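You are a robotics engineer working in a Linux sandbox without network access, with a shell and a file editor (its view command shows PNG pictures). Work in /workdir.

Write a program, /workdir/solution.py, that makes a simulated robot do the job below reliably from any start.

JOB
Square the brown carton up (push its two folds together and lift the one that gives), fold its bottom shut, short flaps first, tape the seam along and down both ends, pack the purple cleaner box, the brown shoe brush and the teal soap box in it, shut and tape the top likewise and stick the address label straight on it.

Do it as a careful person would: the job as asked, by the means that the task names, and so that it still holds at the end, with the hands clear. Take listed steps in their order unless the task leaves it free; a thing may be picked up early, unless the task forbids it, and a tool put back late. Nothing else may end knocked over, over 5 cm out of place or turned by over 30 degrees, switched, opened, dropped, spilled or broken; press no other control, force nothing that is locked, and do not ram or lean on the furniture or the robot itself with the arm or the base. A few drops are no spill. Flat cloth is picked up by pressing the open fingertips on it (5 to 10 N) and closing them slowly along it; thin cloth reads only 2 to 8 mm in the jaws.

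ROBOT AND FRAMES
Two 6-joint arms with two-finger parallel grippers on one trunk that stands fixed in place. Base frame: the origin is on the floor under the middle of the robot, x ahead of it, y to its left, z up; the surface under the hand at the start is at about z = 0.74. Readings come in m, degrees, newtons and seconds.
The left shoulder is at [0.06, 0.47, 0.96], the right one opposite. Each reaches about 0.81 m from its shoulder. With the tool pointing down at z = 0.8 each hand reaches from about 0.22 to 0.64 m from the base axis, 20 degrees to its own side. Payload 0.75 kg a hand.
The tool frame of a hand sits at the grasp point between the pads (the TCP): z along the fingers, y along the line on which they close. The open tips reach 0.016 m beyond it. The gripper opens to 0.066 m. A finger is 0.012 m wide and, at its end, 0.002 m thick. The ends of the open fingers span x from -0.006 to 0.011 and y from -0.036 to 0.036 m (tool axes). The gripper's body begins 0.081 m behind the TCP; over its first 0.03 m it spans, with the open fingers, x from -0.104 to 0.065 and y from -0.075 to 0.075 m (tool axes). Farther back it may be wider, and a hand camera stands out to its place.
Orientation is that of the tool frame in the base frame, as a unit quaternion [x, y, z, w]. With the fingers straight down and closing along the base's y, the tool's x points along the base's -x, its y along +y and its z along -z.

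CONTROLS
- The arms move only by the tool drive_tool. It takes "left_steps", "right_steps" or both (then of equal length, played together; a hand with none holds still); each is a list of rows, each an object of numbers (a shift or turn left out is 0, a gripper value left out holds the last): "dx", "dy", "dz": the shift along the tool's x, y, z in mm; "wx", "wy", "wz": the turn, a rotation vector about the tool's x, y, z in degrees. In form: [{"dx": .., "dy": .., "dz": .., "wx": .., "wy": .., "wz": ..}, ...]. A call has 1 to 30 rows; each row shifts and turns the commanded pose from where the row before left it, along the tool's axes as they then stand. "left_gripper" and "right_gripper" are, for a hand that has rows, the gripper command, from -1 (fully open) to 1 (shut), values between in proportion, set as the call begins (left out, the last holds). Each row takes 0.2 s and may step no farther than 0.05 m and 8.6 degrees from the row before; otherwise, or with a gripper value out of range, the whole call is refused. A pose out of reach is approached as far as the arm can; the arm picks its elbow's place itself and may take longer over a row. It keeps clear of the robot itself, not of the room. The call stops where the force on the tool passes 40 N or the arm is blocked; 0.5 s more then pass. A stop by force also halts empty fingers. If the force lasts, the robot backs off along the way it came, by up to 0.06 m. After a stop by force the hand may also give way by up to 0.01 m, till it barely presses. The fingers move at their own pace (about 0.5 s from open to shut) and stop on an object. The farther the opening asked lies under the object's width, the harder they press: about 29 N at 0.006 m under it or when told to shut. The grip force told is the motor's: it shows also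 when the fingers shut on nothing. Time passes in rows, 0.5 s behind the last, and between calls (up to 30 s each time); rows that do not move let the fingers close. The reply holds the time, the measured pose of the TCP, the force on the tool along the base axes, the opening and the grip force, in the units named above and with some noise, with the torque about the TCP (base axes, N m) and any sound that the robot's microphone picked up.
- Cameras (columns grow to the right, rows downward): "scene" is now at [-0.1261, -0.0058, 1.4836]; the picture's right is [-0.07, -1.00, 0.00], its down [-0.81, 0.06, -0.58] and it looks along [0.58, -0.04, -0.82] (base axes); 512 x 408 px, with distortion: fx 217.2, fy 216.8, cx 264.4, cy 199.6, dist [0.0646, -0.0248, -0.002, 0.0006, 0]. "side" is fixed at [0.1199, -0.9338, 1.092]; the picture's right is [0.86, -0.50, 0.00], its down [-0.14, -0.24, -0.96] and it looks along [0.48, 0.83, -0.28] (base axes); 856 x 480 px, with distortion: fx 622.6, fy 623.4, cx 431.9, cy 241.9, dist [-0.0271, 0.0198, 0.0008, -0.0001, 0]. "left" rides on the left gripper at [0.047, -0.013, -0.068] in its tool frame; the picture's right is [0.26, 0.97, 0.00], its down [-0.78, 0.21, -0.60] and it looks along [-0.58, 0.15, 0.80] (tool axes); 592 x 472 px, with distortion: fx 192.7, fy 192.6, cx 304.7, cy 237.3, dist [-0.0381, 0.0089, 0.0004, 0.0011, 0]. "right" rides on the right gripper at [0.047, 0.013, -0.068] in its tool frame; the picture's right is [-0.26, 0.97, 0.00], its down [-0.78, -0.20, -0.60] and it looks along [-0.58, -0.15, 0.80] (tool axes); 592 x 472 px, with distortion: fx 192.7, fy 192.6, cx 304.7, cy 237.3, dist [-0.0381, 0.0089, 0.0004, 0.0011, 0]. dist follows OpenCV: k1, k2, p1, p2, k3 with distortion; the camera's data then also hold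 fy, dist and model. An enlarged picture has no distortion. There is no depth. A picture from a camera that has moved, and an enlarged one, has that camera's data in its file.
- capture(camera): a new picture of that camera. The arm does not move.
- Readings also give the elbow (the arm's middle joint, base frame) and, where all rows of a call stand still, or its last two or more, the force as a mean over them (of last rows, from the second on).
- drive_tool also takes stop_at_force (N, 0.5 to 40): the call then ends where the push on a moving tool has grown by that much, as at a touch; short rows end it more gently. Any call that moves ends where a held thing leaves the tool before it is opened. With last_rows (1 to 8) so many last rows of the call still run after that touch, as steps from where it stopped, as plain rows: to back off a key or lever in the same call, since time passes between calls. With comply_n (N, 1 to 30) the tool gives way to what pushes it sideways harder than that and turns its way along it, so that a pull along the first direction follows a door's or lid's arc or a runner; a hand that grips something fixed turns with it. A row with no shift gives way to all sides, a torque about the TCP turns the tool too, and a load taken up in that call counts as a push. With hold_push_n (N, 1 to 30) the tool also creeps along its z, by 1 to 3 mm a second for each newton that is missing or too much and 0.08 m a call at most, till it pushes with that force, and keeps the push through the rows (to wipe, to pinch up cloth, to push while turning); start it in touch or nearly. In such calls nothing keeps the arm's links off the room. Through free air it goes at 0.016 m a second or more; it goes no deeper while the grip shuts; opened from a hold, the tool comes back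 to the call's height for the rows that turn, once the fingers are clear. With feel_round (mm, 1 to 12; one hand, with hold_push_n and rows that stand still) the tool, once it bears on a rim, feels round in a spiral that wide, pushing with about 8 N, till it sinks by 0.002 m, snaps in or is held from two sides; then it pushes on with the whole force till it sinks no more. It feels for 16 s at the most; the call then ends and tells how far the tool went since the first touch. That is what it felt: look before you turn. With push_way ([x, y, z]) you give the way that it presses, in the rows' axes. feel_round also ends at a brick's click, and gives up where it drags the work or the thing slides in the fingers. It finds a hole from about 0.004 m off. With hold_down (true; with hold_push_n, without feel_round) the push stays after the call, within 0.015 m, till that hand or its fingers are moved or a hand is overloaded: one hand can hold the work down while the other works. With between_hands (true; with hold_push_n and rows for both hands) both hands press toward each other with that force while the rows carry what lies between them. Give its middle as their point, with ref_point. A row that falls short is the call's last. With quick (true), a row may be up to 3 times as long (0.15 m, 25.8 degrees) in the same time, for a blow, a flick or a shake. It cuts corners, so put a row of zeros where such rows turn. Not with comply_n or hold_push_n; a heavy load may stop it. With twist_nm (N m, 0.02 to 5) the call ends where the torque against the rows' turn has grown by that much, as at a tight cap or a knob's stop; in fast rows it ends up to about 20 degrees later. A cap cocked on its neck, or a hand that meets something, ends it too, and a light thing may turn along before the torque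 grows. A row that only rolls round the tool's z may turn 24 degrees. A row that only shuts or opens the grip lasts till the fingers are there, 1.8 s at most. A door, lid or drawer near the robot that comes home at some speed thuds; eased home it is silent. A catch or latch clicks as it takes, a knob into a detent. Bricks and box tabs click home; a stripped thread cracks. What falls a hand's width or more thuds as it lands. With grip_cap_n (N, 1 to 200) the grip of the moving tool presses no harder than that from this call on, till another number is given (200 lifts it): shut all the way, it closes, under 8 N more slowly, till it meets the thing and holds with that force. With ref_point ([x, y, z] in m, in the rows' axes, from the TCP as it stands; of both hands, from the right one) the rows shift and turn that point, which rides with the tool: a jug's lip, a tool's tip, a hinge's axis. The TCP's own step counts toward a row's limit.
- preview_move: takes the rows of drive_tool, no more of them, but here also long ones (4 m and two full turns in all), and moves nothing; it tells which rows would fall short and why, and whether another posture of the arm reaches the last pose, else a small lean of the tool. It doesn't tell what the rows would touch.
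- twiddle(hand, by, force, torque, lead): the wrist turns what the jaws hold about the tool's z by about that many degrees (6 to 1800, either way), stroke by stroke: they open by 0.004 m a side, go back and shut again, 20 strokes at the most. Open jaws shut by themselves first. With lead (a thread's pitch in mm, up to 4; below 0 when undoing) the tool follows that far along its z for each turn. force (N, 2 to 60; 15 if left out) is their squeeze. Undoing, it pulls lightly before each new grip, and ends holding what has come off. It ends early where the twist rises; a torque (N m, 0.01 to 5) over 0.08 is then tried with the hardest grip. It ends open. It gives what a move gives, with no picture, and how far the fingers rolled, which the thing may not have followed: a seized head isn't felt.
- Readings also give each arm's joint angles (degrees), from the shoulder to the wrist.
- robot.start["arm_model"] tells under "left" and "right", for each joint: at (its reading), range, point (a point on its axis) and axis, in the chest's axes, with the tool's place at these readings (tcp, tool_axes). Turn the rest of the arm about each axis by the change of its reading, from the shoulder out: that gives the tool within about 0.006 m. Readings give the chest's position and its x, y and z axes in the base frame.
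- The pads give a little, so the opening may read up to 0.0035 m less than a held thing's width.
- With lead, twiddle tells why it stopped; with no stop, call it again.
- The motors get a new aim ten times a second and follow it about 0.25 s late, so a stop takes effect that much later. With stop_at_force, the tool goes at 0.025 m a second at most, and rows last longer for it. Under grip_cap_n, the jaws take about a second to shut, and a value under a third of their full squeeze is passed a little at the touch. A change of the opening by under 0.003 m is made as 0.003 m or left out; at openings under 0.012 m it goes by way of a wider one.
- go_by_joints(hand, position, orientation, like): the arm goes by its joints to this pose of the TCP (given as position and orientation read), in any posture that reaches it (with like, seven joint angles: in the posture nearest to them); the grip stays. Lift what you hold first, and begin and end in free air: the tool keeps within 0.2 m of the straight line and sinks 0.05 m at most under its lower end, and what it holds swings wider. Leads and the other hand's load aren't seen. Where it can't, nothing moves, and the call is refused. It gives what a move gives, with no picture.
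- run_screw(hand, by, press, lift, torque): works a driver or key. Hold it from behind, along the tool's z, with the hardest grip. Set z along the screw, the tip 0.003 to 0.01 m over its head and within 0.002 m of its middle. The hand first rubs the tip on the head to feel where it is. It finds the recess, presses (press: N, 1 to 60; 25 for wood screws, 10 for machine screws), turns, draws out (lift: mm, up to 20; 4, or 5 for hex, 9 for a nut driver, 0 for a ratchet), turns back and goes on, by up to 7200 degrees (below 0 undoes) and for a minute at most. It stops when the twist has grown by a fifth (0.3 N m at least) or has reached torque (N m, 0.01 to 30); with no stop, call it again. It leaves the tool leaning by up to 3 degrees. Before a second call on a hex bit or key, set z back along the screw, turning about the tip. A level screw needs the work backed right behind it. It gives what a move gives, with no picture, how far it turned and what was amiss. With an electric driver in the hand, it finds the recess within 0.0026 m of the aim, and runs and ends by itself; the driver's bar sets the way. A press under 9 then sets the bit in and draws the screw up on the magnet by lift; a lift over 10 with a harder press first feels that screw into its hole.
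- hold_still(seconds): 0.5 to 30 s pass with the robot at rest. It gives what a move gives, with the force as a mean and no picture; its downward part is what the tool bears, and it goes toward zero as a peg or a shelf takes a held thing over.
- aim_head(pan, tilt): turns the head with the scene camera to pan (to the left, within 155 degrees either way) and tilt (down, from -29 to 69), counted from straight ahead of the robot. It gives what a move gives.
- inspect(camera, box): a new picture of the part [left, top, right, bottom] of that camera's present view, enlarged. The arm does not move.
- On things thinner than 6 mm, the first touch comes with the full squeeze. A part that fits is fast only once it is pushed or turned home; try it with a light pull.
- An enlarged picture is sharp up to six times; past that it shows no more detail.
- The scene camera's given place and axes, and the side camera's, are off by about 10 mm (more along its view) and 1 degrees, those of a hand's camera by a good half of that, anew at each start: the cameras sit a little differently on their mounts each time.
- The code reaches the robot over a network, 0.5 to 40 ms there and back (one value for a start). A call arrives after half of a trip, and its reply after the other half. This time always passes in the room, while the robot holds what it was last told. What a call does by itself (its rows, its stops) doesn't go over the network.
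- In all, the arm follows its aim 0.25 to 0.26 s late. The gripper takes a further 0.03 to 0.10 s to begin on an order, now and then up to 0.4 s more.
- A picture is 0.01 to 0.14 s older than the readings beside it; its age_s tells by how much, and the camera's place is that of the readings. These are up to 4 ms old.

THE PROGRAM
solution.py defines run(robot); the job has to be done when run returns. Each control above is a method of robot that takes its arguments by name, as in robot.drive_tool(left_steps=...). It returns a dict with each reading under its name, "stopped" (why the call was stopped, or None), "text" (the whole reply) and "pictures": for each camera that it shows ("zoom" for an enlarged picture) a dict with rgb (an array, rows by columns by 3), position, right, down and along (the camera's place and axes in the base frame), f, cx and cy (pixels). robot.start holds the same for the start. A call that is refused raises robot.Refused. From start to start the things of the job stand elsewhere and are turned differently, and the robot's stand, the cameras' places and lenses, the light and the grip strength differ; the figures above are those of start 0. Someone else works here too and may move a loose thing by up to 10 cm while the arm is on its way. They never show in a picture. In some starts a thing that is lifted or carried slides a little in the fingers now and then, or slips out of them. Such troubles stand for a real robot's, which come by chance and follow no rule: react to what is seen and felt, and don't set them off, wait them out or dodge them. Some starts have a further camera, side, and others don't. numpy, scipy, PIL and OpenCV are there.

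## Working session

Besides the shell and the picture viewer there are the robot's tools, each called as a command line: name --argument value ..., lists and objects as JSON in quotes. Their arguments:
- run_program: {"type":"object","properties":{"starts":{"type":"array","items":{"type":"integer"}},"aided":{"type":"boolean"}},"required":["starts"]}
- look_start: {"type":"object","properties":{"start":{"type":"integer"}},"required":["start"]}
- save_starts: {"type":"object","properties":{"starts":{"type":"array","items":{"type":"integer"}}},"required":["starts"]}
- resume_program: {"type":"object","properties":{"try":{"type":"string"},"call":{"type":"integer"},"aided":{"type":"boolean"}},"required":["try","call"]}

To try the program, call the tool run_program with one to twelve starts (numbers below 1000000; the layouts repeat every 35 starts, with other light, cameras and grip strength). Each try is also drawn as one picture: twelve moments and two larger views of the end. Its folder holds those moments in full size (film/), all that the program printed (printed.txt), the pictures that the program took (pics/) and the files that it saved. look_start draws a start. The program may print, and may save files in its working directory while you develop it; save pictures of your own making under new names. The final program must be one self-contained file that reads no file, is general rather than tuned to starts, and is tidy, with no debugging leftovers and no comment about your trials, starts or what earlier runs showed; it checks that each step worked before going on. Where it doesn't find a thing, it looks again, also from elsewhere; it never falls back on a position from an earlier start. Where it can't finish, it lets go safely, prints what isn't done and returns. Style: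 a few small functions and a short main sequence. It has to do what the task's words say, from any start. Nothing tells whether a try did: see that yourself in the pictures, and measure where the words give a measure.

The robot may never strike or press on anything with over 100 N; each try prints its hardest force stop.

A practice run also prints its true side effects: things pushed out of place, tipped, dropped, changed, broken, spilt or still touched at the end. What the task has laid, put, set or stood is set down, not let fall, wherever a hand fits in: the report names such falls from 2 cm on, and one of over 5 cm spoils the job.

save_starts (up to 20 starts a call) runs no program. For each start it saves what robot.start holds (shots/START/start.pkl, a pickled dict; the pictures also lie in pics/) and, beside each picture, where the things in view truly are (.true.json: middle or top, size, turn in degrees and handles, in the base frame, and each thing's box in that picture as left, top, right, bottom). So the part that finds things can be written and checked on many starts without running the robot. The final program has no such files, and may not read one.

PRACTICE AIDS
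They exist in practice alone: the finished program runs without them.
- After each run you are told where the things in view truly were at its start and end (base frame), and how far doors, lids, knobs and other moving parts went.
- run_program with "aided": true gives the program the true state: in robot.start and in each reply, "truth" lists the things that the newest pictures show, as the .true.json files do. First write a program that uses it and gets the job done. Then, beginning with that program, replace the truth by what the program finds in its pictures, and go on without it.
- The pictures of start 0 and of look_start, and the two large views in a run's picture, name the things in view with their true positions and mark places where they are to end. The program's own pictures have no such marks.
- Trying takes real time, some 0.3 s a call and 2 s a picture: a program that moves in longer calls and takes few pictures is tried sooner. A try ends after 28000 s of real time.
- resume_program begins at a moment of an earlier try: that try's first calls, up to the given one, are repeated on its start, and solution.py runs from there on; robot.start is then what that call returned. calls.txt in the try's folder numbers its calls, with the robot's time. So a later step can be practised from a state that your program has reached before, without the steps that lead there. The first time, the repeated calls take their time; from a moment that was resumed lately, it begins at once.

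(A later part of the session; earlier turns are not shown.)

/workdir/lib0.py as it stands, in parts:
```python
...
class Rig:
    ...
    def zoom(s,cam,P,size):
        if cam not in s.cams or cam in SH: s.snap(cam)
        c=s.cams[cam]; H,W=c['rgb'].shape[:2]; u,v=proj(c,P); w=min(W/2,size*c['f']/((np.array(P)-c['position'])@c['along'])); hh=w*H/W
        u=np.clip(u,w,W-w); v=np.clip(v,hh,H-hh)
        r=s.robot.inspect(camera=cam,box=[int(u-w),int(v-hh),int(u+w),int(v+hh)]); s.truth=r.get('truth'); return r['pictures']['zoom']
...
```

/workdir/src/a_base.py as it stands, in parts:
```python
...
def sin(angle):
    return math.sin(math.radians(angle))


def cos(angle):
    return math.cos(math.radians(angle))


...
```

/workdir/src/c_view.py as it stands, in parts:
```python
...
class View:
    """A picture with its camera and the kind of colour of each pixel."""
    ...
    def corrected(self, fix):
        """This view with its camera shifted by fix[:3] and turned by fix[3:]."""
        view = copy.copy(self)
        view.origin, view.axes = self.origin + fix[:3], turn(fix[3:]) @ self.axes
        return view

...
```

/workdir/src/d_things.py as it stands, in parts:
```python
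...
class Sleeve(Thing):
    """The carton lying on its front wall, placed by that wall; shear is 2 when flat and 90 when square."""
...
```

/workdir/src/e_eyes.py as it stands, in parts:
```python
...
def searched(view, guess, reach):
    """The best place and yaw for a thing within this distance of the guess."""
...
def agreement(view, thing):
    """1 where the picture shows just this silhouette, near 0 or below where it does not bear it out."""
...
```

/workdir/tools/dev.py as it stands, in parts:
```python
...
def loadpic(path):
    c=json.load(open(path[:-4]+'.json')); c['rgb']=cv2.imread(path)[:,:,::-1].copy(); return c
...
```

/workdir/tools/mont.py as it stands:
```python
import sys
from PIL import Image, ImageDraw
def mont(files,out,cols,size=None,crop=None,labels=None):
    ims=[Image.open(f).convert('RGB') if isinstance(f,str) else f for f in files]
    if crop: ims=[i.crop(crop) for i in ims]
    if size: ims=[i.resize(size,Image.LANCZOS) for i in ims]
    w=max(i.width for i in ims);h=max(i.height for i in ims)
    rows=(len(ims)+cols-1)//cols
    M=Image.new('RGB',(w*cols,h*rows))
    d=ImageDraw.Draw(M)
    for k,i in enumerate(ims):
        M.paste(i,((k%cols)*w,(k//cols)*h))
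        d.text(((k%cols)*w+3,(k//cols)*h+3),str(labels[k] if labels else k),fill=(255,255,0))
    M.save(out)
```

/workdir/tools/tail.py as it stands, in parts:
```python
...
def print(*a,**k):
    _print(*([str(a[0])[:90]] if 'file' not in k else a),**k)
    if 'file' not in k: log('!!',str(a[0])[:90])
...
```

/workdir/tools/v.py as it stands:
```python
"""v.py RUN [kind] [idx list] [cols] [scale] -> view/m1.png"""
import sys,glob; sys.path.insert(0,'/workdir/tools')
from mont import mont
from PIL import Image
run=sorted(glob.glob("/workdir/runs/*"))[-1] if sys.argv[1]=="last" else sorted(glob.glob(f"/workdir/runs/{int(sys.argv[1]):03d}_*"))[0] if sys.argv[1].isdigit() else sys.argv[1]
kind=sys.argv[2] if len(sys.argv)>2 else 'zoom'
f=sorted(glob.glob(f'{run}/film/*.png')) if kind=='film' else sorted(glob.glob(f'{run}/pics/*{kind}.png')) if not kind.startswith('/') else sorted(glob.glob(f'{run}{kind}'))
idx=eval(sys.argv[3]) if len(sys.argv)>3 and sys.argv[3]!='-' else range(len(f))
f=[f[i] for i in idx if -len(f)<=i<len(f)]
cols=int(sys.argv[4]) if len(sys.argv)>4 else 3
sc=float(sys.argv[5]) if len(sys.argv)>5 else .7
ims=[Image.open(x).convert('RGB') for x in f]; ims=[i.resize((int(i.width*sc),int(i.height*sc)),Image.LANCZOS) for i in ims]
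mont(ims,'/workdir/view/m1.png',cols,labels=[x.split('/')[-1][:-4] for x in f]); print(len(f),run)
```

View /workdir/view/m2.png

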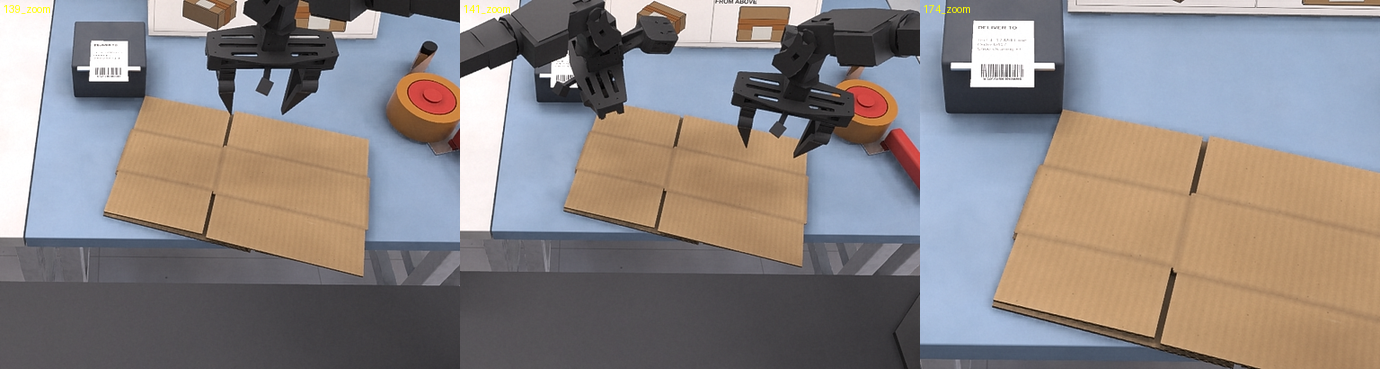

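View /workdir/view/m1.png

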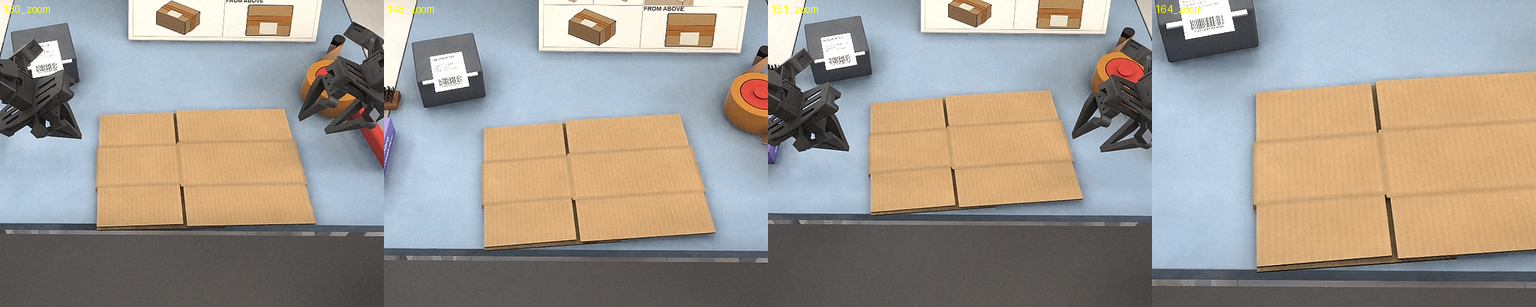

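```bash
cd /workdir; grep -h -A1 'square_up:12 ' runs/09[5-9]_start*/log.txt runs/10[0-2]_start*/log.txt | grep -v '^--' | paste - - | python -c "
import sys,re,numpy as np
out=[]
for l in sys.stdin:
    m=re.findall(r'[LR]\[([^\]]*)\]',l)
    if len(m)<2: continue
    a,b=[np.array(x.split(),float) for x in m[:2]]
    out.append((round(np.linalg.norm(a)+np.linalg.norm(b)),int(a[1]),int(b[1]),'X' if '!!' in l or 'stopped' in l or 'tried' in l else ''))
print(' '.join(f'{a}({b},{c}){d}' for a,b,c,d in sorted(out)))"
for s in 2100 2113 2116; do echo "-- $s"; grep -n -B7 -A1 '^!!' runs/102_start$s/log.txt | grep -v 'park\|take_good' | sed 's/  */ /g' | cut -c1-130 | tail -32; done
```

```text
11(5,-6) 12(3,-7) 12(4,-5) 12(6,-4) 13(4,-6) 13(4,-5) 13(4,-5) 13(5,-5) 14(3,-9) 14(3,-8) 14(3,-8) 14(4,-7) 14(4,-6) 14(4,-5) 14(5,-8) 14(5,-7) 14(5,-7) 14(5,-6) 14(5,-5) 14(6,-6) 14(6,-6) 14(7,-5) 15(2,-11) 15(3,-9) 15(4,-8) 15(4,-5) 15(5,-8) 15(5,-7) 15(5,-5) 15(6,-5) 15(7,-6) 16(3,-8) 16(4,-9) 16(5,-6) 16(5,-5) 17(4,-7) 17(5,-9) 17(5,-8) 18(4,-9) 18(6,-8) 18(7,-7) 19(5,-10) 20(7,-11) 22(5,-12) 22(7,-12) 23(9,-12) 24(5,-14)X 24(8,-11) 25(8,-14)
-- 2100
72- 94 115.0 tried:3 d3 L[ 0 0 -2] w0 F4 R[ 1 -2 -1] w66 F2 
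--
358-D near h-16 sag27 a5 e5 w23 d21 > 
359- 366 464.1 tear_off:2 d7 R[-2 0 0] w23 F11 heard: snap 
360- gun cap21 sag27 skew4 roller[0.183 0.047 0.09 ] 
361- 368 469.6 tear_off:4 d23 R[ 2 -2 -4] w22 F13 
362- gun cap22 sag42 skew2 roller[0.158 0.035 0.13 ] 
363- 370 471.1 lay_gun_down:3 d3 R[ 5 -4 -6] w22 F17 
364- 371 475.2 lay_gun_down:4 d30 R[ 12 187 203] w0 F5 stopped in row 15 (right hand): the held thing left the tool
365:!! seal_bottom: stopped in row 15 (right hand): the held thing left the tool; the commanded p
366- 372 476.3 tried:3 d3 L[0 0 2] w66 F5 R[0 0 1] w0 F4 
--
375- 382 489.7 far_end_taped:3 d1 R[-1 0 -5] w66 F13 
376- 383 490.4 far_end_taped:3 d1 R[-2 -1 -3] w66 F8 
377- 385 491.9 far_end_taped:5 d4 R[-2 0 11] w66 F12 
378- bare piccap24 far ###
379- 386 497.1 find_bare:3 d23 R[ 0 1 -1] w66 F12 
380- bare pic83 seam #################
381- bare pic84 near ##.
382:!! seal_bottom: tape is missing on the near end
383- 389 498.4 tried:3 d3 L[ 0 0 -7] w66 F5 R[ 0 0 -1] w66 F11 
384- 390 499.5 tried:3 d3 L[-1 0 -2] w66 F10 R[-1 -1 -1] w66 F9 
385- 391 500.4 tried:3 d2 L[-1 0 -1] w66 F5 R[-2 0 0] w66 F9 
386- 392 501.3 tried:3 g0 L[ 1 0 -37] w66 F10 
387- 393 502.2 tried:3 g0 R[ 1 0 -37] w66 F6 
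388:!! Not done: shut and tape the bottom; turn it over; open the top; pack the cleaner box; pack
389-END 394 502.2 -
-- 2113
226- line pic62 [ 61 -63 96] -20 > [ 60 -10 77] 0 None
227- 245 345.3 tack:3 d2 R[ 3 -1 -5] w20 F12 
228- 246 346.0 tack:3 d1 R[ 0 -1 2] w20 F10 
229- 247 346.7 tack:3 d1 R[-1 0 1] w20 F6 
230- 248 352.4 tack:4 d26 R[-1 -3 4] w20 F15 heard: rip 
231- gun cap16 sag-8 skew0 roller[ 0.2 0.03 -0.026] 
232- 250 355.0 tack:7 d8 R[ 0 -2 -1] w20 F16 heard: snap 
233:!! seal_bottom: the tape does not take
234- gun cap17 sag-6 skew0 roller[ 0.199 0.031 -0.022] 
--
266- 283 411.1 take_gun:3 d2 R[ 1 -1 0] w55 F11 
267- find pic67 take_gun:3 tape gun (0.429 -0.473 8) 0.1s
268- 285 412.3 take_gun:4 d2 R[-1 0 -2] w55 F5 
269- 286 413.4 take_gun:5 d3 R[ 0 -1 -1] w55 F6 
270- 287 414.7 take_gun:6 d4 R[ 0 0 -1] w55 F13 
271- 288 417.5 take_gun:8 d3 R[ 1 -5 -1] w26 F9 
272- 289 419.3 take_gun:13 d7 R[-36 -6 -62] w21 F2 stopped in row 4 (right hand): the held thing left the tool
273:!! seal_bottom: stopped in row 4 (right hand): the held thing left the tool; the commanded po
274- gun cap19 sag14 skew-6 roller[0.189 0.008 0.04 ] 
--
282- 298 432.5 lay_gun_down:11 d3 R[5 3 1] w55 F5 
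283- 299 434.4 lay_gun_down:12 d7 R[7 3 7] w55 F6 
284- 300 435.7 tried:3 d3 L[1 0 2] w66 F1 R[7 3 9] w66 F7 
285- 301 437.0 tried:3 d4 L[ 2 2 13] w66 F18 R[5 3 7] w66 F7 
286- 302 438.3 tried:3 d4 L[-1 4 16] w66 F7 R[3 4 7] w66 F7 
287- 303 440.0 tried:3 g0 L[-112 268 3] w66 F11 
288- 304 442.6 tried:3 g0 R[-118 136 5] w66 F11 
289:!! Not done: shut and tape the bottom; turn it over; open the top; pack the cleaner box; pack
290-END 305 442.6 -
-- 2116
578- 578 824.8 shove:6 d4 R[ 0 -3 -5] w22 F16 
579- 579 825.5 shove:6 d1 R[ 1 -1 0] w22 F18 
580- 580 827.3 shove:8 d6 L[2 1 1] w66 F6 
581- 581 829.2 shove:9 d7 L[-1 2 0] w66 F20 R[-5 -4 -6] w23 F10 
582- 582 830.8 shove:11 d5 R[ 1 0 -1] w23 F8 
583- find pic122 shove:12 carton (0.433 -0.126 13) 0.2s
584- 584 833.6 hold_down:5 d10 L[13 -2 27] w66 F24 
585:!! seal_top: the right arm does not reach
586- gun cap38 sag11 skew8 roller[0.196 0.062 0.02 ] 
--
624- gun cap40 sag48 skew-8 roller[0.141 0.006 0.131] 
625- bare pic128 tack #############
626- find pic129 tack_down:3 carton (0.434 -0.126 18) 0.2s
627- 626 911.4 near_end:1 d30 R[148 -48 84] w22 F4 
628- 627 914.5 near_end:1 d13 R[ 0 -2 -6] w22 F8 
629- gun cap41 sag23 skew-1 roller[0.183 0.027 0.07 ] 
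630- line pic130 [-135 -74 14] -26 > [-139 -83 15] -28 None
631:!! seal_top: the right arm does not reach
632- gun cap42 sag23 skew-1 roller[0.183 0.028 0.069] 
--
641- 639 936.5 lay_gun_down:11 d3 R[ 4 -2 4] w55 F4 
642- 640 938.5 lay_gun_down:12 d7 R[3 0 8] w55 F9 
643- 641 939.9 tried:3 d3 L[ 5 -5 30] w66 F5 R[ 3 -1 10] w66 F7 
644- 642 941.4 tried:3 d5 L[0 1 0] w66 F20 R[2 1 7] w66 F8 
645- 643 943.1 tried:3 d6 L[ 0 2 -2] w66 F7 R[1 0 7] w66 F8 
646- 644 944.8 tried:3 g0 L[-118 300 2] w66 F13 
647- 645 947.1 tried:3 g0 R[-107 235 5] w66 F12 
648:!! Not done: shut and tape the top; take the label; stick it on; press it down
649-END 646 947.1 -
```

```bash
cd /workdir; f(){ sed 's/  */ /g' | cut -c1-110; }; echo 2113; sed -n '/take_gun:3/,$p' runs/102_start2113/log.txt | grep -E 'take_gun|gun cap|tack|line|find' | head -34 | f; echo 2100; grep -E 'take_gun:(8|1.)|gun cap|^D|shove|lay_gun' runs/102_start2100/log.txt | f | awk '!/gun cap/ || NR%2'; echo 2116; sed -n '/== 13/,$p' runs/102_start2116/log.txt | grep -E 'take_gun:(8|1.)|gun cap|^D|shove|find|line' | f | head -60 | tail -34
```

```text
2113
 180 271.3 take_gun:3 d22 R[ 1 2 -2] w55 F10 
 find pic49 take_gun:3 tape gun (0.439 -0.480 4) 0.1s
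 182 272.3 take_gun:4 d2 R[ 1 0 -1] w55 F5 
 183 273.4 take_gun:5 d3 R[ 1 -1 -1] w55 F6 
 184 274.8 take_gun:6 d4 R[-1 -1 -1] w55 F15 
 185 277.5 take_gun:8 d3 R[ 1 -10 -1] w26 F14 
 186 279.4 take_gun:13 d7 R[-1 0 -5] w22 F13 
 187 280.5 take_gun:14 d3 R[ 0 0 -5] w22 F5 
 188 282.0 take_gun:15 d5 R[-1 -2 -5] w22 F12 
 find pic50 seal:9 carton (0.362 -0.076 -18) right56 0.2s
 gun cap4 sag18 skew-5 roller[0.186 0.007 0.055] 
 bare pic51 tack .............
 192 289.3 tack:2 d30 R[ 176 -225 -157] w21 F10 
 193 292.4 tack:2 d13 R[ 2 1 -7] w21 F16 
 gun cap5 sag15 skew-3 roller[0.189 0.018 0.04 ] 
 line pic52 [ 49 -37 126] -4 > [ 49 -37 126] -4 None
 196 294.3 tack:2 d2 R[ 1 2 -8] w21 F17 
 197 295.0 tack:2 d1 R[-1 1 -1] w21 F9 
 198 296.2 tack:3 d3 R[ 1 1 -6] w21 F2 
 gun cap6 sag15 skew-2 roller[0.189 0.019 0.04 ] 
 line pic53 [ 60 -14 69] -1 > [ 60 -14 69] -1 None
 201 297.9 tack:3 d2 R[ 1 2 -5] w21 F16 
 202 298.6 tack:3 d1 R[-1 0 -1] w21 F14 
 203 304.5 tack:4 d26 R[ 1 -3 22] w20 F12 heard: rip 
 gun cap7 sag10 skew2 roller[0.189 0.035 0.022] 
 205 307.1 tack:7 d8 R[ 0 -3 -2] w20 F17 heard: snap 
 bare pic54 tack ..........###
 207 308.5 tack:2 d4 R[ 0 -1 -6] w20 F16 
 gun cap8 sag-8 skew0 roller[ 0.2 0.031 -0.025] 
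 line pic55 [ 48 -90 137] -24 > [ 48 -44 117] -6 None
 210 309.8 tack:2 d2 R[ 1 -1 -6] w20 F11 
 211 310.6 tack:2 d1 R[2 0 0] w20 F15 
 212 311.9 tack:3 d3 R[ 2 1 -6] w20 F2 
 gun cap9 sag-7 skew0 roller[ 0.2 0.031 -0.023] 
2100
 208 307.1 take_gun:8 d3 R[ 0 -2 0] w43 F13 
 209 308.4 take_gun:10 d2 R[-2 -1 -1] w29 F14 
 210 309.5 take_gun:11 d3 R[-2 0 -1] w22 F9 
 211 311.4 take_gun:13 d7 R[-4 3 -9] w22 F15 
 212 312.5 take_gun:14 d3 R[-3 3 -9] w22 F14 
 213 314.0 take_gun:15 d5 R[-3 1 -9] w22 F12 
 gun cap4 sag37 skew-2 roller[0.161 0.025 0.111] 
 gun cap6 sag36 skew-2 roller[0.162 0.027 0.107] 
 gun cap8 sag29 skew-0 roller[0.174 0.031 0.091] 
D far h-31 sag30 a0 e5 w22 d28 R > R
D far h-44 sag34 a0 e5 w22 d28 R > R
D far h-16 sag35 a0 e5 w22 d28 R > R
 gun cap13 sag32 skew0 roller[0.177 0.031 0.105] 
D near h-31 sag33 a0 e5 w22 d9 R > R
D near h-44 sag31 a0 e5 w22 d17 > 
D near h-44 sag31 a-5 e5 w23 d21 > 
D near h-44 sag31 a5 e5 w23 d21 > 
D near h-16 sag30 a0 e5 w23 d21 > 
D near h-16 sag29 a-5 e5 w23 d21 > 
D near h-16 sag27 a5 e5 w23 d21 > 
 gun cap22 sag42 skew2 roller[0.158 0.035 0.13 ] 
 370 471.1 lay_gun_down:3 d3 R[ 5 -4 -6] w22 F17 
 371 475.2 lay_gun_down:4 d30 R[ 12 187 203] w0 F5 stopped in row 15 (right hand): the held thing left the too
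2116
 line pic110 [140 18 -12] 9 > [140 2 -15] 4 None
D far h-16 sag42 a0 e4 w22 d28 R > R
 find pic111 far_end:5 carton (0.352 -0.058 -13) 0.2s
 gun cap34 sag46 skew-6 roller[0.149 0.011 0.135] 
 line pic112 [88 14 36] 4 > [88 2 35] 0 None
 line pic113 [94 6 5] 2 > [93 -8 5] -2 None
 line pic114 [49 2 5] 1 > [49 2 5] 1 None
 line pic115 [-1 8 6] 2 > [-1 9 6] 2 None
 line pic116 [-48 4 5] 1 > [-48 5 5] 1 None
 line pic117 [-97 3 -6] 0 > [-97 -2 -6] -1 None
 gun cap35 sag41 skew1 roller[0.157 0.034 0.12 ] 
 line pic118 [-125 10 9] 4 > [-125 -2 9] -0 None
 564 806.5 shove:4 d3 R[0 1 9] w22 F13 
 gun cap36 sag42 skew1 roller[0.156 0.035 0.119] 
 line pic119 [-143 13 -8] 2 > [-143 3 -6] -4 None
 567 808.0 shove:6 d2 R[-1 3 8] w22 F17 
 568 808.7 shove:6 d1 R[-2 1 7] w22 F3 
 569 809.5 shove:6 d1 R[-2 0 4] w22 F12 
 570 811.0 shove:8 d5 L[-1 -1 1] w66 F19 
 571 814.8 shove:9 d16 L[-3 1 -1] w66 F24 R[-3 -3 -8] w22 F20 heard: rip 
 572 816.3 shove:11 d5 R[ 0 -5 -7] w22 F2 
 find pic120 shove:12 carton (0.413 -0.106 6) 0.2s
 575 822.9 shove:4 d13 R[ 0 -3 -4] w22 F18 
 gun cap37 sag21 skew5 roller[0.187 0.05 0.065] 
 line pic121 [-156 -59 -24] -19 > [-158 -65 -22] -21 None
 578 824.8 shove:6 d4 R[ 0 -3 -5] w22 F16 
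 579 825.5 shove:6 d1 R[ 1 -1 0] w22 F18 
 580 827.3 shove:8 d6 L[2 1 1] w66 F6 
 581 829.2 shove:9 d7 L[-1 2 0] w66 F20 R[-5 -4 -6] w23 F10 
 582 830.8 shove:11 d5 R[ 1 0 -1] w23 F8 
 find pic122 shove:12 carton (0.433 -0.126 13) 0.2s
 gun cap38 sag11 skew8 roller[0.196 0.062 0.02 ] 
 gun cap39 sag46 skew1 roller[0.148 0.034 0.134] 
 find pic123 shut_top:2 carton (0.434 -0.130 18) 0.2s
```

```bash
cd /workdir; grep -H 'left the tool' runs/0[89][0-9]_start*/log.txt runs/10*_start*/log.txt | grep -v '!!' | sed 's/  */ /g; s/runs.//; s/.log.txt//; s/(\(left\|right\) hand).*//; s/stopped in//' | cut -c1-110 | tail -40; grep -l 'gun has slipped' runs/09*_start*/log.txt runs/10*_start*/log.txt; sed -n '136,162p' src/d_things.py
```

```text
081_start1: 399 538.1 take_good:17 d7 L[ -1 -2 -38] w0 F1  row 6 
081_start1: 454 602.6 take_good:17 d7 L[ -1 -2 -58] w0 F3  row 5 
084_start0: 271 375.8 far_end:3 d4 R[1 0 6] w0 F1 heard: thud  row 4 
084_start14: 198 289.6 take_gun:8 d11 R[ 2 1 -99] w0 F2  row 7 
084_start14: 463 587.3 lay_gun_down:6 d30 R[13 33 59] w0 F5 heard: thud  row 26 
085_start17: 96 132.8 take_good:17 d7 L[ 1 -1 -57] w0 F8  row 5 
085_start4: 94 116.7 take_good:17 d7 L[-1 0 -9] w0 F6  row 7 
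086_start20: 499 711.4 lay_gun_down:6 d30 R[ 2 175 213] w0 F2 heard: thud  row 14 
086_start23: 69 79.4 take_good:17 d7 L[ 1 0 -23] w0 F1  row 7 
086_start29: 449 667.6 take_gun:8 d11 R[ -15 -4 -118] w0 F0  row 6 
093_start20: 505 698.2 take_good:17 d7 L[ -1 1 -34] w0 F2  row 6 
094_start20: 73 92.1 take_good:17 d7 L[-1 1 2] w0 F1 heard: thud  row 7 
094_start31: 73 86.3 take_good:17 d7 L[-1 0 1] w0 F22  row 7 
094_start32: 73 88.3 take_good:17 d7 L[0 3 4] w0 F24  row 7 
095_start24: 55 63.8 take_good:17 d7 L[ 0 -1 -42] w0 F8  row 6 
095_start31: 399 569.8 take_good:17 d7 L[-1 1 0] w0 F4  row 7 
095_start32: 355 514.9 take_good:17 d7 L[ 1 0 -59] w0 F1  row 5 
095_start33: 71 86.0 take_good:17 d7 L[ 3 -1 -3] w0 F3  row 7 
096_start24: 87 110.9 carry_to:1 d2 L[0 0 2] w0 F9  row 1 
097_start2005: 74 84.3 take_good:17 d7 L[ -2 -2 -53] w0 F1  row 5 
097_start33: 512 691.1 take_good:17 d7 L[ 0 -3 -34] w0 F4  row 6 
097_start33: 566 760.9 take_good:17 d7 L[ 3 2 -19] w0 F5  row 7 
100_start2039: 635 852.1 lay_gun_down:4 d30 R[ 27 56 106] w0 F1 heard: thud  row 25 
100_start2040: 394 539.5 take_good:17 d7 L[ -2 -2 -21] w0 F6  row 7 
100_start2040: 433 585.1 take_good:17 d7 L[ -2 1 -48] w0 F2  row 6 
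100_start2059:1023 1298.3 lay_gun_down:4 d30 R[40 40 95] w0 F7 heard: thud  row 22 
100_start2060: 60 69.2 carry_to:2 d14 L[ -80 -326 3] w0 F4  row 6 
100_start2060: 95 114.3 take_good:17 d7 L[ 1 2 -4] w0 F17  row 7 
102_start2100: 371 475.2 lay_gun_down:4 d30 R[ 12 187 203] w0 F5  row 15 
102_start2113: 289 419.3 take_gun:13 d7 R[-36 -6 -62] w21 F2  row 4 
102_start2119: 201 295.5 take_gun:13 d7 R[-26 -4 -40] w0 F2  row 5 
runs/093_start24/log.txt
runs/093_start33/log.txt


GUN_HEIGHT = .029                           # of its middle plane, as it lies on its side
ROLLER = vec(.1415, -.0505, 0)              # gun axes: x to the nose, y to the roll's side, z out of the roll
GUN_GRIP = vec(-.044, -.0176, -.005)
HANDLE = cuboid((-.151, -.025), (-.0262, -.0102), (-.014, .018))
ROLL = cylinder(.037, .007, .053, (-.023, .025))
HUB = cylinder(.037, .007, .0365, (.026,))
NOSE = cylinder(*ROLLER[:2], .0125, (-.023, .025))
BAND = np.vstack([NOSE, ROLL[[21, 51]]])


@dataclass(frozen=True)
class Gun(Thing):
    colours: tuple = (TAPE, RED)
    name: str = "tape gun"
    yaws = range(-180, 180, 12)

    def solids(self):
        return [self.place(part + UP * GUN_HEIGHT) for part in (HANDLE, ROLL)]

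    def points(self):
        handle = np.vstack(np.linspace(HANDLE[:4], HANDLE[4:], 12))
        return self.place(np.vstack([handle, ROLL, NOSE]) + UP * GUN_HEIGHT)


@dataclass(frozen=True)
```

```bash
cd /workdir/tools; grep -B8 -A16 'left the tool$' ../runs/102_start2119/log.txt | sed 's/  */ /g' | cut -c1-120 | grep -v tried | head -20; python v.py /workdir/runs/102_start2100 film "[9,10,11]" 3 0.6
```

```text
 find pic51 take_gun:3 tape gun (0.444 -0.569 10) 0.1s
 194 285.5 take_gun:4 d2 R[-2 -1 1] w55 F6 
 195 286.6 take_gun:5 d3 R[-6 -2 1] w55 F7 
 196 287.4 take_gun:5 d1 R[-4 1 -5] w55 F11 
 197 288.1 take_gun:5 d1 R[ 0 2 -2] w55 F9 
 198 289.4 take_gun:6 d4 R[ 4 1 -1] w55 F7 
 199 290.2 take_gun:6 d1 R[2 0 0] w55 F13 
 200 293.5 take_gun:8 d3 R[-1 -1 0] w26 F9 
 201 295.5 take_gun:13 d7 R[-26 -4 -40] w0 F2 stopped in row 5 (right hand): the held thing left the tool
!! seal_bottom: stopped in row 5 (right hand): the held thing left the tool; the commanded po
 GUN pic52 None -
 209 305.6 seal:5 d8 L[ 1 0 -1] w66 F10 R[-1 5 -3] w0 F11 
 find pic54 find_gun:1 tape gun (0.443 -0.561 10) 0.1s
 212 307.2 shut_long_flaps:3 d3 L[ 0 0 -2] w66 F9 R[ 0 2 -1] w66 F11 
 213 310.3 shut_long_flaps:4 d13 L[ 0 2 -5] w66 F13 R[ 1 -3 -3] w66 F10 
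 find pic55 shut_long_flaps:4 carton (0.364 -0.081 -16) right56 0.2s
 215 312.1 shut_long_flaps:5 d4 L[ 0 2 -2] w66 F5 R[ 0 0 -2] w66 F4 
 216 312.8 shut_long_flaps:5 d1 L[ 0 1 -2] w66 F14 R[-1 0 -2] w66 F10 
 217 313.5 shut_long_flaps:5 d1 R[-2 1 -1] w66 F11 
 218 315.9 shut_long_flaps:6 d9 L[0 1 0] w66 F16 R[ 1 -1 2] w66 F12 
3 /workdir/runs/102_start2100
```

View /workdir/view/m1.png

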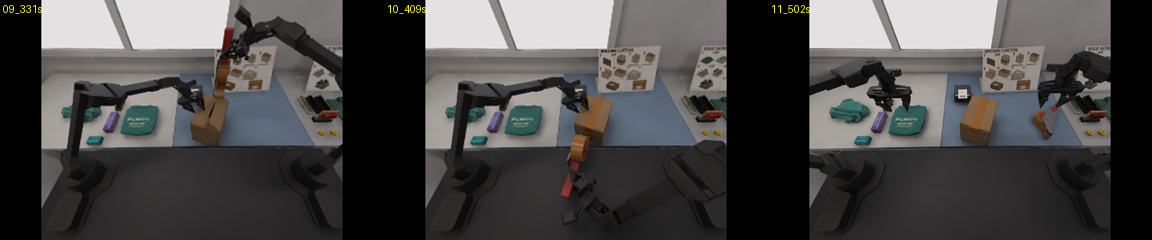

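```bash
cd /workdir; for r in 084_start14 086_start20 100_start2039 100_start2059; do echo $r; grep -B6 'lay_gun_down.*left the tool' runs/$r/log.txt | grep -E 'gun cap|lay_gun' | sed 's/  */ /g' | cut -c1-100; done; echo; grep -h -B3 'lay_gun_down:4 ' runs/10[0-2]_start*/log.txt | grep 'gun cap' | python -c "
import sys,re,math
o=[]
for l in sys.stdin:
    s=int(re.search(r'sag(-?\d+)',l)[1]); r=list(map(float,re.search(r'roller\[([^\]]*)',l)[1].split())); a=math.radians(s)
    o.append((round(1000*(r[0]*math.cos(a)+r[2]*math.sin(a))),round(1000*(-r[0]*math.sin(a)+r[2]*math.cos(a))),s))
print(sorted(o))"; cd tools; python v.py /workdir/runs/102_start2116 zoom "[137,138,139,140,141]" 5 0.6
```

```text
084_start14
 gun cap25 sag25 skew4 roller[0.192 0.049 0.065] [ 5 -16 -4]
 gun cap26 sag28 skew3 roller[0.188 0.046 0.07 ] [ -6 -24 -5]
 gun cap27 sag28 skew3 roller[0.189 0.046 0.068] [ -6 -24 -5]
 463 587.3 lay_gun_down:6 d30 R[13 33 59] w0 F5 heard: thud stopped in row 26 (right hand): the held
086_start20
 gun cap36 sag49 skew-2 roller[0.142 0.027 0.139] [-3 0 6]
 gun cap37 sag49 skew-2 roller[0.142 0.026 0.14 ] [-2 1 6]
 499 711.4 lay_gun_down:6 d30 R[ 2 175 213] w0 F2 heard: thud stopped in row 14 (right hand): the he
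100_start2039
 gun cap60 sag43 skew11 roller[0.147 0.074 0.135] 
 gun cap61 sag58 skew3 roller[0.117 0.043 0.17 ] 
 634 846.0 lay_gun_down:3 d3 R[ 0 -3 -6] w22 F13 
 635 852.1 lay_gun_down:4 d30 R[ 27 56 106] w0 F1 heard: thud stopped in row 25 (right hand): the he
100_start2059
 gun cap114 sag50 skew1 roller[0.148 0.041 0.125] 
 gun cap115 sag53 skew1 roller[0.139 0.042 0.132] 
1022 1293.0 lay_gun_down:3 d3 R[ 4 -2 -3] w22 F13 
1023 1298.3 lay_gun_down:4 d30 R[40 40 95] w0 F7 heard: thud stopped in row 22 (right hand): the hel

[(140, -7, 2), (181, -9, 2), (185, 0, -9), (186, -30, 53), (186, -12, -2), (186, -9, -6), (186, -3, -4), (187, -30, 51), (187, -20, 33), (187, -12, 41), (187, -5, -5), (188, -19, 50), (188, -9, -3), (189, -32, 53), (190, -42, 43), (190, -17, 46), (190, -14, 20), (191, -34, 44), (191, -17, 51), (191, -16, 48), (191, -5, 20), (192, -16, 50), (192, -11, 34), (192, 0, 12), (193, -16, 37), (193, -14, 44), (193, -7, 14), (194, -13, 45), (194, -13, 60), (194, -8, 50), (194, -6, 46), (195, -16, 50), (195, -8, 23), (196, -18, 11), (196, -12, 41), (196, -9, 48), (197, -19, 42), (197, -12, 48), (197, -11, 39), (197, -11, 50), (197, -2, 15), (198, -24, 43), (198, -17, 50), (198, -15, 50), (198, -14, 50), (198, -13, 44), (198, -12, 48), (198, -11, 51), (198, -10, 48), (198, -9, 43), (199, -10, 46), (200, -12, 40), (200, -12, 53), (200, -1, -6), (201, -11, 53), (202, -12, 48), (203, -13, 48), (203, -10, 50), (204, -9, 42), (204, -1, 8), (206, -9, 58), (206, -6, 48), (207, -17, 25), (209, -34, 43)]Traceback (most recent call last):
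  File "/workdir/tools/v.py", line 13, in <module>
    mont(ims,'/workdir/view/m1.png',cols,labels=[x.split('/')[-1][:-4] for x in f]); print(len(f),run)
    ~~~~^^^^^^^^^^^^^^^^^^^^^^^^^^^^^^^^^^^^^^^^^^^^^^^^^^^^^^^^^^^^^^^^^^^^^^^^^^^
  File "/workdir/tools/mont.py", line 7, in mont
    w=max(i.width for i in ims);h=max(i.height for i in ims)
ValueError: max() iterable argument is empty
```

View /workdir/view/m1.png

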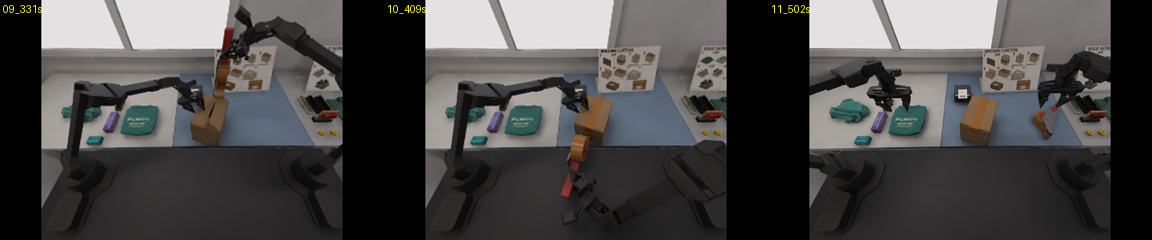

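```bash
cd /workdir; cat src/e_eyes.py | sed -n '1,135p'; grep -n -A32 '^class Sleeve' src/d_things.py
```

```text
# ------------------------------------------------------------------ finding things

FINGER = {side: np.array([(x, side * y, z) for z, xs, ys in ((.016, (-.0013, .0087), (0,)),
                                                             (-.014, (-.012, .0137), (.002, .014)))
                          for x in xs for y in ys]) + vec(0, side * OPEN / 2, 0) for side in (1, -1)}


def middle_of(thing):
    corners = np.vstack(thing.solids())
    return (corners.min(0) + corners.max(0)) / 2


def votes_for(view, thing):
    contra = [kind for kind in thing.background if kind not in thing.colours]
    return view.votes(thing.colours, contra, .004 * view.scale(middle_of(thing)))


def ringed(view, thing):
    """A template that is +1 on the thing's silhouette and -1 on a ring round it."""
    mask = view.outline(thing.solids())
    return 2.0 * mask - cv2.dilate(mask, disc(min(.009 * view.scale(middle_of(thing)), 15)))


def fitted(view, guess):
    """The thing near this guess whose silhouette fits the picture best."""
    votes, names = votes_for(view, guess), ("x", "y", "yaw") + guess.loose
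    start = vec(*(getattr(guess, name) for name in names))

    def thing(values):
        return replace(guess, **dict(zip(names, values.tolist())))

    def score(values):
        return view.score(votes, thing(values).solids()) - 3 * np.abs(values - start)[3:].sum()

    return thing(climb(score, start, (.006, .006, 3) + (8,) * len(guess.loose)))


def searched(view, guess, reach):
    """The best place and yaw for a thing within this distance of the guess."""
    votes, middle, found = votes_for(view, guess), middle_of(guess), []
    for yaw in guess.yaws:
        thing = replace(guess, yaw=yaw)
        shift, score = best_shift(votes, ringed(view, thing), min(reach * view.scale(middle), 400))
        found.append((score, thing.moved(view.on_level(view.project(middle) + shift, middle[2]) - middle)))
    best = [fitted(view, thing) for _, thing in sorted(found, key=lambda item: -item[0])[:2]]
    return max(best, key=lambda thing: agreement(view, thing))


def agreement(view, thing):
    """1 where the picture shows just this silhouette, near 0 or below where it does not bear it out."""
    votes, template = votes_for(view, thing), ringed(view, thing)
    pixels = view.project(np.vstack(thing.solids()))
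    inside, ring = votes[template > 0], votes[template < 0]
    if (pixels < 0).any() or (pixels > view.size).any() or not len(ring) or (inside > 0).mean() < .3:
        return -1.0
    return 1 - 4 * (inside < 0).sum() / (inside != 0).sum() - 1.5 * (ring > 0).mean()


def fingertips(view, pose, reach):
    """Those of the two open fingertips that show clearly: each one's place in the tool's frame, and its pixel."""
    votes = np.where(view.kind == DARK, 1, -1).astype(np.float32)
    tips = {side: FINGER[side][:2].mean(0) for side in FINGER}
    scale, templates = view.scale(pose[0]), {}
    for side, tip in tips.items():
        window = np.zeros(view.kind.shape, np.uint8)
        cv2.circle(window, np.int32(view.project(pose[0] + pose[1] @ tip)).tolist(), int(.015 * scale), 1, -1)
        templates[side] = window * (2.0 * view.outline([FINGER[side] @ pose[1].T + pose[0]]) - 1)
    rough, _ = best_shift(votes, sum(templates.values()), reach * scale)
    found = []
    for side, template in templates.items():
        shift, score = best_shift(votes, np.roll(template, rough[::-1].astype(int), (0, 1)), .007 * scale)
        if score > .8 * np.abs(template).sum():
            found.append((tips[side], view.project(pose[0] + pose[1] @ tips[side]) + rough + shift))
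    return found


def mount_of(reply, hand):
    """The pose of a hand's camera in the tool's frame."""
    view, R = View(reply["pictures"][hand]), Rotation.from_quat(reply[f"{hand}_orientation"]).as_matrix()
    return R.T @ (view.origin - reply[f"{hand}_position"]), R.T @ view.axes


class Eyes:
    """The head camera, held still, and the cameras on the hands."""

    def __init__(self, rig):
        self.rig, self.robot, self.fix = rig, rig.robot, np.zeros(6)
        self.clutter = np.zeros((0, 3))     # the points of the table that other things cover
        self.mount = {hand: mount_of(rig.robot.start, hand) for hand in SIDE}
        self.robot.aim_head(pan=0, tilt=52)
        self.whole = View(self.robot.capture(camera="scene")["pictures"]["scene"])

    def look(self, point, radius):
        """An enlarged picture of the surroundings of a point."""
        whole = self.whole
        half = whole.size * min(.5, radius * whole.scale(point) / whole.size[0])
        middle = np.clip(whole.project(point), half, whole.size - half)
        reply = self.robot.inspect(camera="scene", box=np.r_[middle - half, middle + half].astype(int).tolist())
        view = View(reply["pictures"]["zoom"], whole.white).corrected(self.fix)
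        cluttered = view.outline(self.clutter[:, None] + cuboid((-.008, .008), (-.008, .008), (0,)))
        view.kind[(cluttered > 0) & (view.kind == TEAL)] = DARK         # cloth is not to be taken for the soap box
        return view

    def from_hand(self, hand):
        view, (p, R) = View(self.robot.capture(camera=hand)["pictures"][hand], self.whole.white), self.rig.pose(hand)
        view.origin, view.axes = p + R @ self.mount[hand][0], R @ self.mount[hand][1]
        return view

    def views(self, thing):
        """Pictures that may show a thing: a close one, a wide one, and what the hands see."""
        radius = np.ptp(np.vstack(thing.solids()), axis=0).max() * .65 + .11
        yield self.look(middle_of(thing), radius)
        yield self.look(middle_of(thing), .55)
        for hand in SIDE:
            yield self.from_hand(hand)

    def find(self, guess, reach=.3):
        """The thing as it is now; it is looked for where it was, then all round, then from the hands."""
        for number, view in enumerate(self.views(guess)):
            thing, ways = fitted(view, guess), guess.ways()
            if agreement(view, thing) < (.7 if len(ways) == 1 else .9):
                thing = max(thing, *(searched(view, way, reach) for way in ways), key=lambda t: agreement(view, t))
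            if agreement(view, thing) > .45:
                closer = next(self.views(thing)) if number else view
                again = fitted(closer, thing)
                return again if agreement(closer, again) > .45 else thing
        raise Failed(f"the {guess.name} is not to be seen")


def gun_in_tool(sag, skew, *shift):
    """The gun's pose in the tool's frame, once it has sagged about the jaws' axis and slewed between them."""
    axes = rot_y(-sag) @ rot_x(180) @ rot_z(-skew)
    return vec(*shift) - axes @ GUN_GRIP, axes
78:class Sleeve(Thing):
79-    """The carton lying on its front wall, placed by that wall; shear is 2 when flat and 90 when square."""
80-    colours: tuple = (CARD,)
81-    name: str = "carton"
82-    shear: float = 2.0
83-    yaws = range(-140, -39, 10)
84-
85-    @property
86-    def loose(self):
87-        return ("shear",) if self.shear > 2 else ()
88-
89-    def centre(self):
90-        return self.at(HALF_WIDTH * cos(self.shear), 0, TABLE + CARD_THICKNESS + HALF_WIDTH * sin(self.shear))
91-
92-    def solids(self):
93-        return [s @ (rot_z(self.yaw) @ rot_x(90)).T + self.centre() for s in tube(self.shear, (0,) * 4, (0,) * 4)]
94-
95-    def flat(self):
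96-        """The block that it takes up when flat."""
97-        return Thing(*self.at(HALF_WIDTH)[:2], self.yaw, (2 * (HALF_LENGTH + HALF_WIDTH), 2 * HALF_TUBE, .013))
98-
99-
100-@dataclass(frozen=True)
101-class Box(Thing):
102-    """The carton with an end up: on its open top flaps (legs), or on its shut bottom. Flaps fold in up to 90."""
103-    size: tuple = (.228, .158, .096)
104-    colours: tuple = (CARD, TAPE)
105-    name: str = "carton"
106-    legs: bool = True
107-    near: float = 0.0
108-    far: float = 0.0
109-    left: float = 0.0
110-    right: float = 0.0
```

```bash
cd /workdir/tools; cat dev.py | head -30; grep -n 'def ways' -A3 ../src/d_things.py | head -20
```

```text
"""loads the parts of the program into one namespace"""
import glob,sys,pickle,json,numpy as np,cv2
np.set_printoptions(precision=3,suppress=True,linewidth=200)
sys.path.insert(0,'/workdir/tools')
for _f in sorted(glob.glob('/workdir/src/[a-y]_*.py')): exec(compile(open(_f).read(),_f,'exec'))
from mont import mont
from PIL import Image
PAL=np.array([(90,130,200),(235,235,235),(20,20,20),(190,160,110),(255,140,0),(255,0,0),(160,0,200),(0,200,160),(110,50,20)],np.uint8)
def loadpic(path):
    c=json.load(open(path[:-4]+'.json')); c['rgb']=cv2.imread(path)[:,:,::-1].copy(); return c
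def draw(view,*sets,kinds=False,k=1):
    im=cv2.resize(PAL[view.kind] if kinds else view.rgb,None,fx=k,fy=k,interpolation=cv2.INTER_NEAREST if kinds else cv2.INTER_CUBIC)
    for solids,col in zip(sets,((0,255,0),(255,255,0),(0,255,255))):
        for c in solids:
            px=np.round((np.clip(view.project(c),-4000,4000)*k+(k-1)/2)*16).astype(np.int32); cv2.polylines(im,[cv2.convexHull(px)],True,col,1,cv2.LINE_AA,4)
    return im
def show(ims,cols=3,labels=None,out='/workdir/view/m1.png'): mont([Image.fromarray(i) for i in ims],out,cols,labels=labels)
33:    def ways(self):
34-        """The ways that it may come to rest."""
35-        return [self]
36-
--
190:    def ways(self):
191-        return [replace(self, size=size) for size in ((.07, .045, .028), (.045, .028, .07))]
192-
193-
```

```bash
cd /workdir/tools; cat > /tmp/t1.py <<'E'
from dev import *
import time
def load(run):
    F=pickle.load(open(f'/workdir/runs/{run}/finds.pkl','rb')); pics=sorted(glob.glob(f'/workdir/runs/{run}/pics/*zoom.png'))
    return F,pics
for run in sys.argv[1:]:
  F,pics=load(run)
  for p,g,f,fix,white in F:
    if g[0]!='Sleeve' or g[1]['shear']<=3: continue
    v=View(loadpic(pics[p+19]),white).corrected(fix); G=Sleeve(**g[1]); t0=time.time()
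    r=[searched(v,replace(G,shear=s),.3) for s in (3,30,60,90)]
    print(run[-4:],p,f'{G.shear:.0f}>',f and f"{f[1]['shear']:.0f} a{agreement(v,Sleeve(**f[1])):.2f}",' | '.join(f'{t.x:.3f} {t.y:.3f} s{t.shear:.0f} a{agreement(v,t):.2f}' for t in r),f'{time.time()-t0:.0f}s')
E
PYTHONPATH=.:$PYTHONPATH python /tmp/t1.py 102_start2108 102_start2101 102_start2116 102_start2122
```

```text
Traceback (most recent call last):
  File "/tmp/t1.py", line 10, in <module>
    v=View(loadpic(pics[p+19]),white).corrected(fix); G=Sleeve(**g[1]); t0=time.time()
                   ~~~~^^^^^^
IndexError: list index out of range
```

```bash
cd /workdir/tools; ls ../runs/102_start2108/pics/*zoom.png | wc -l; grep -o 'pic[0-9]*' ../runs/102_start2108/log.txt | tail -1; sed -i 's/pics\[p+19\]/pics[p]/' /tmp/t1.py;  PYTHONPATH=.:$PYTHONPATH python /tmp/t1.py 102_start2108 102_start2101 102_start2116 102_start2122
```

```text
43
pic41
2108 39 61> 37 a0.50 0.370 -0.001 s2 a0.95 | 0.316 0.004 s30 a0.50 | 0.278 -0.016 s52 a-1.00 | 0.273 -0.059 s89 a-1.00 1s
2108 40 37> 41 a0.51 0.371 -0.002 s0 a0.95 | 0.312 0.004 s30 a0.48 | 0.275 -0.018 s54 a0.51 | 0.274 -0.062 s90 a0.16 1s
2108 41 41> 44 a0.54 0.369 -0.000 s2 a0.94 | 0.313 0.003 s32 a0.49 | 0.272 -0.018 s55 a0.48 | 0.271 -0.059 s90 a0.17 1s
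2101 41 90> 91 a0.91 0.486 0.068 s2 a0.01 | 0.309 0.056 s65 a0.80 | 0.347 0.090 s76 a0.77 | 0.346 0.056 s90 a0.91 1s
2101 42 91> 92 a0.92 0.501 0.079 s-15 a0.18 | 0.500 0.076 s-15 a0.18 | 0.344 0.083 s79 a0.78 | 0.345 0.054 s92 a0.92 2s
2116 39 90> 90 a0.90 0.294 -0.095 s38 a0.86 | 0.294 -0.095 s38 a0.85 | 0.343 -0.080 s90 a0.91 | 0.343 -0.081 s90 a0.91 2s
2116 40 90> 90 a0.95 0.503 -0.118 s-24 a0.43 | 0.423 -0.042 s30 a0.26 | 0.344 -0.036 s72 a0.70 | 0.342 -0.078 s90 a0.94 2s
2122 41 90> 98 a0.90 0.299 -0.078 s39 a0.86 | 0.298 -0.077 s42 a0.87 | 0.348 -0.067 s88 a0.89 | 0.349 -0.072 s90 a0.92 2s
2122 42 98> 98 a0.93 0.300 -0.080 s37 a0.89 | 0.408 -0.020 s34 a0.23 | 0.352 -0.020 s69 a0.56 | 0.348 -0.071 s90 a0.93 2s
```

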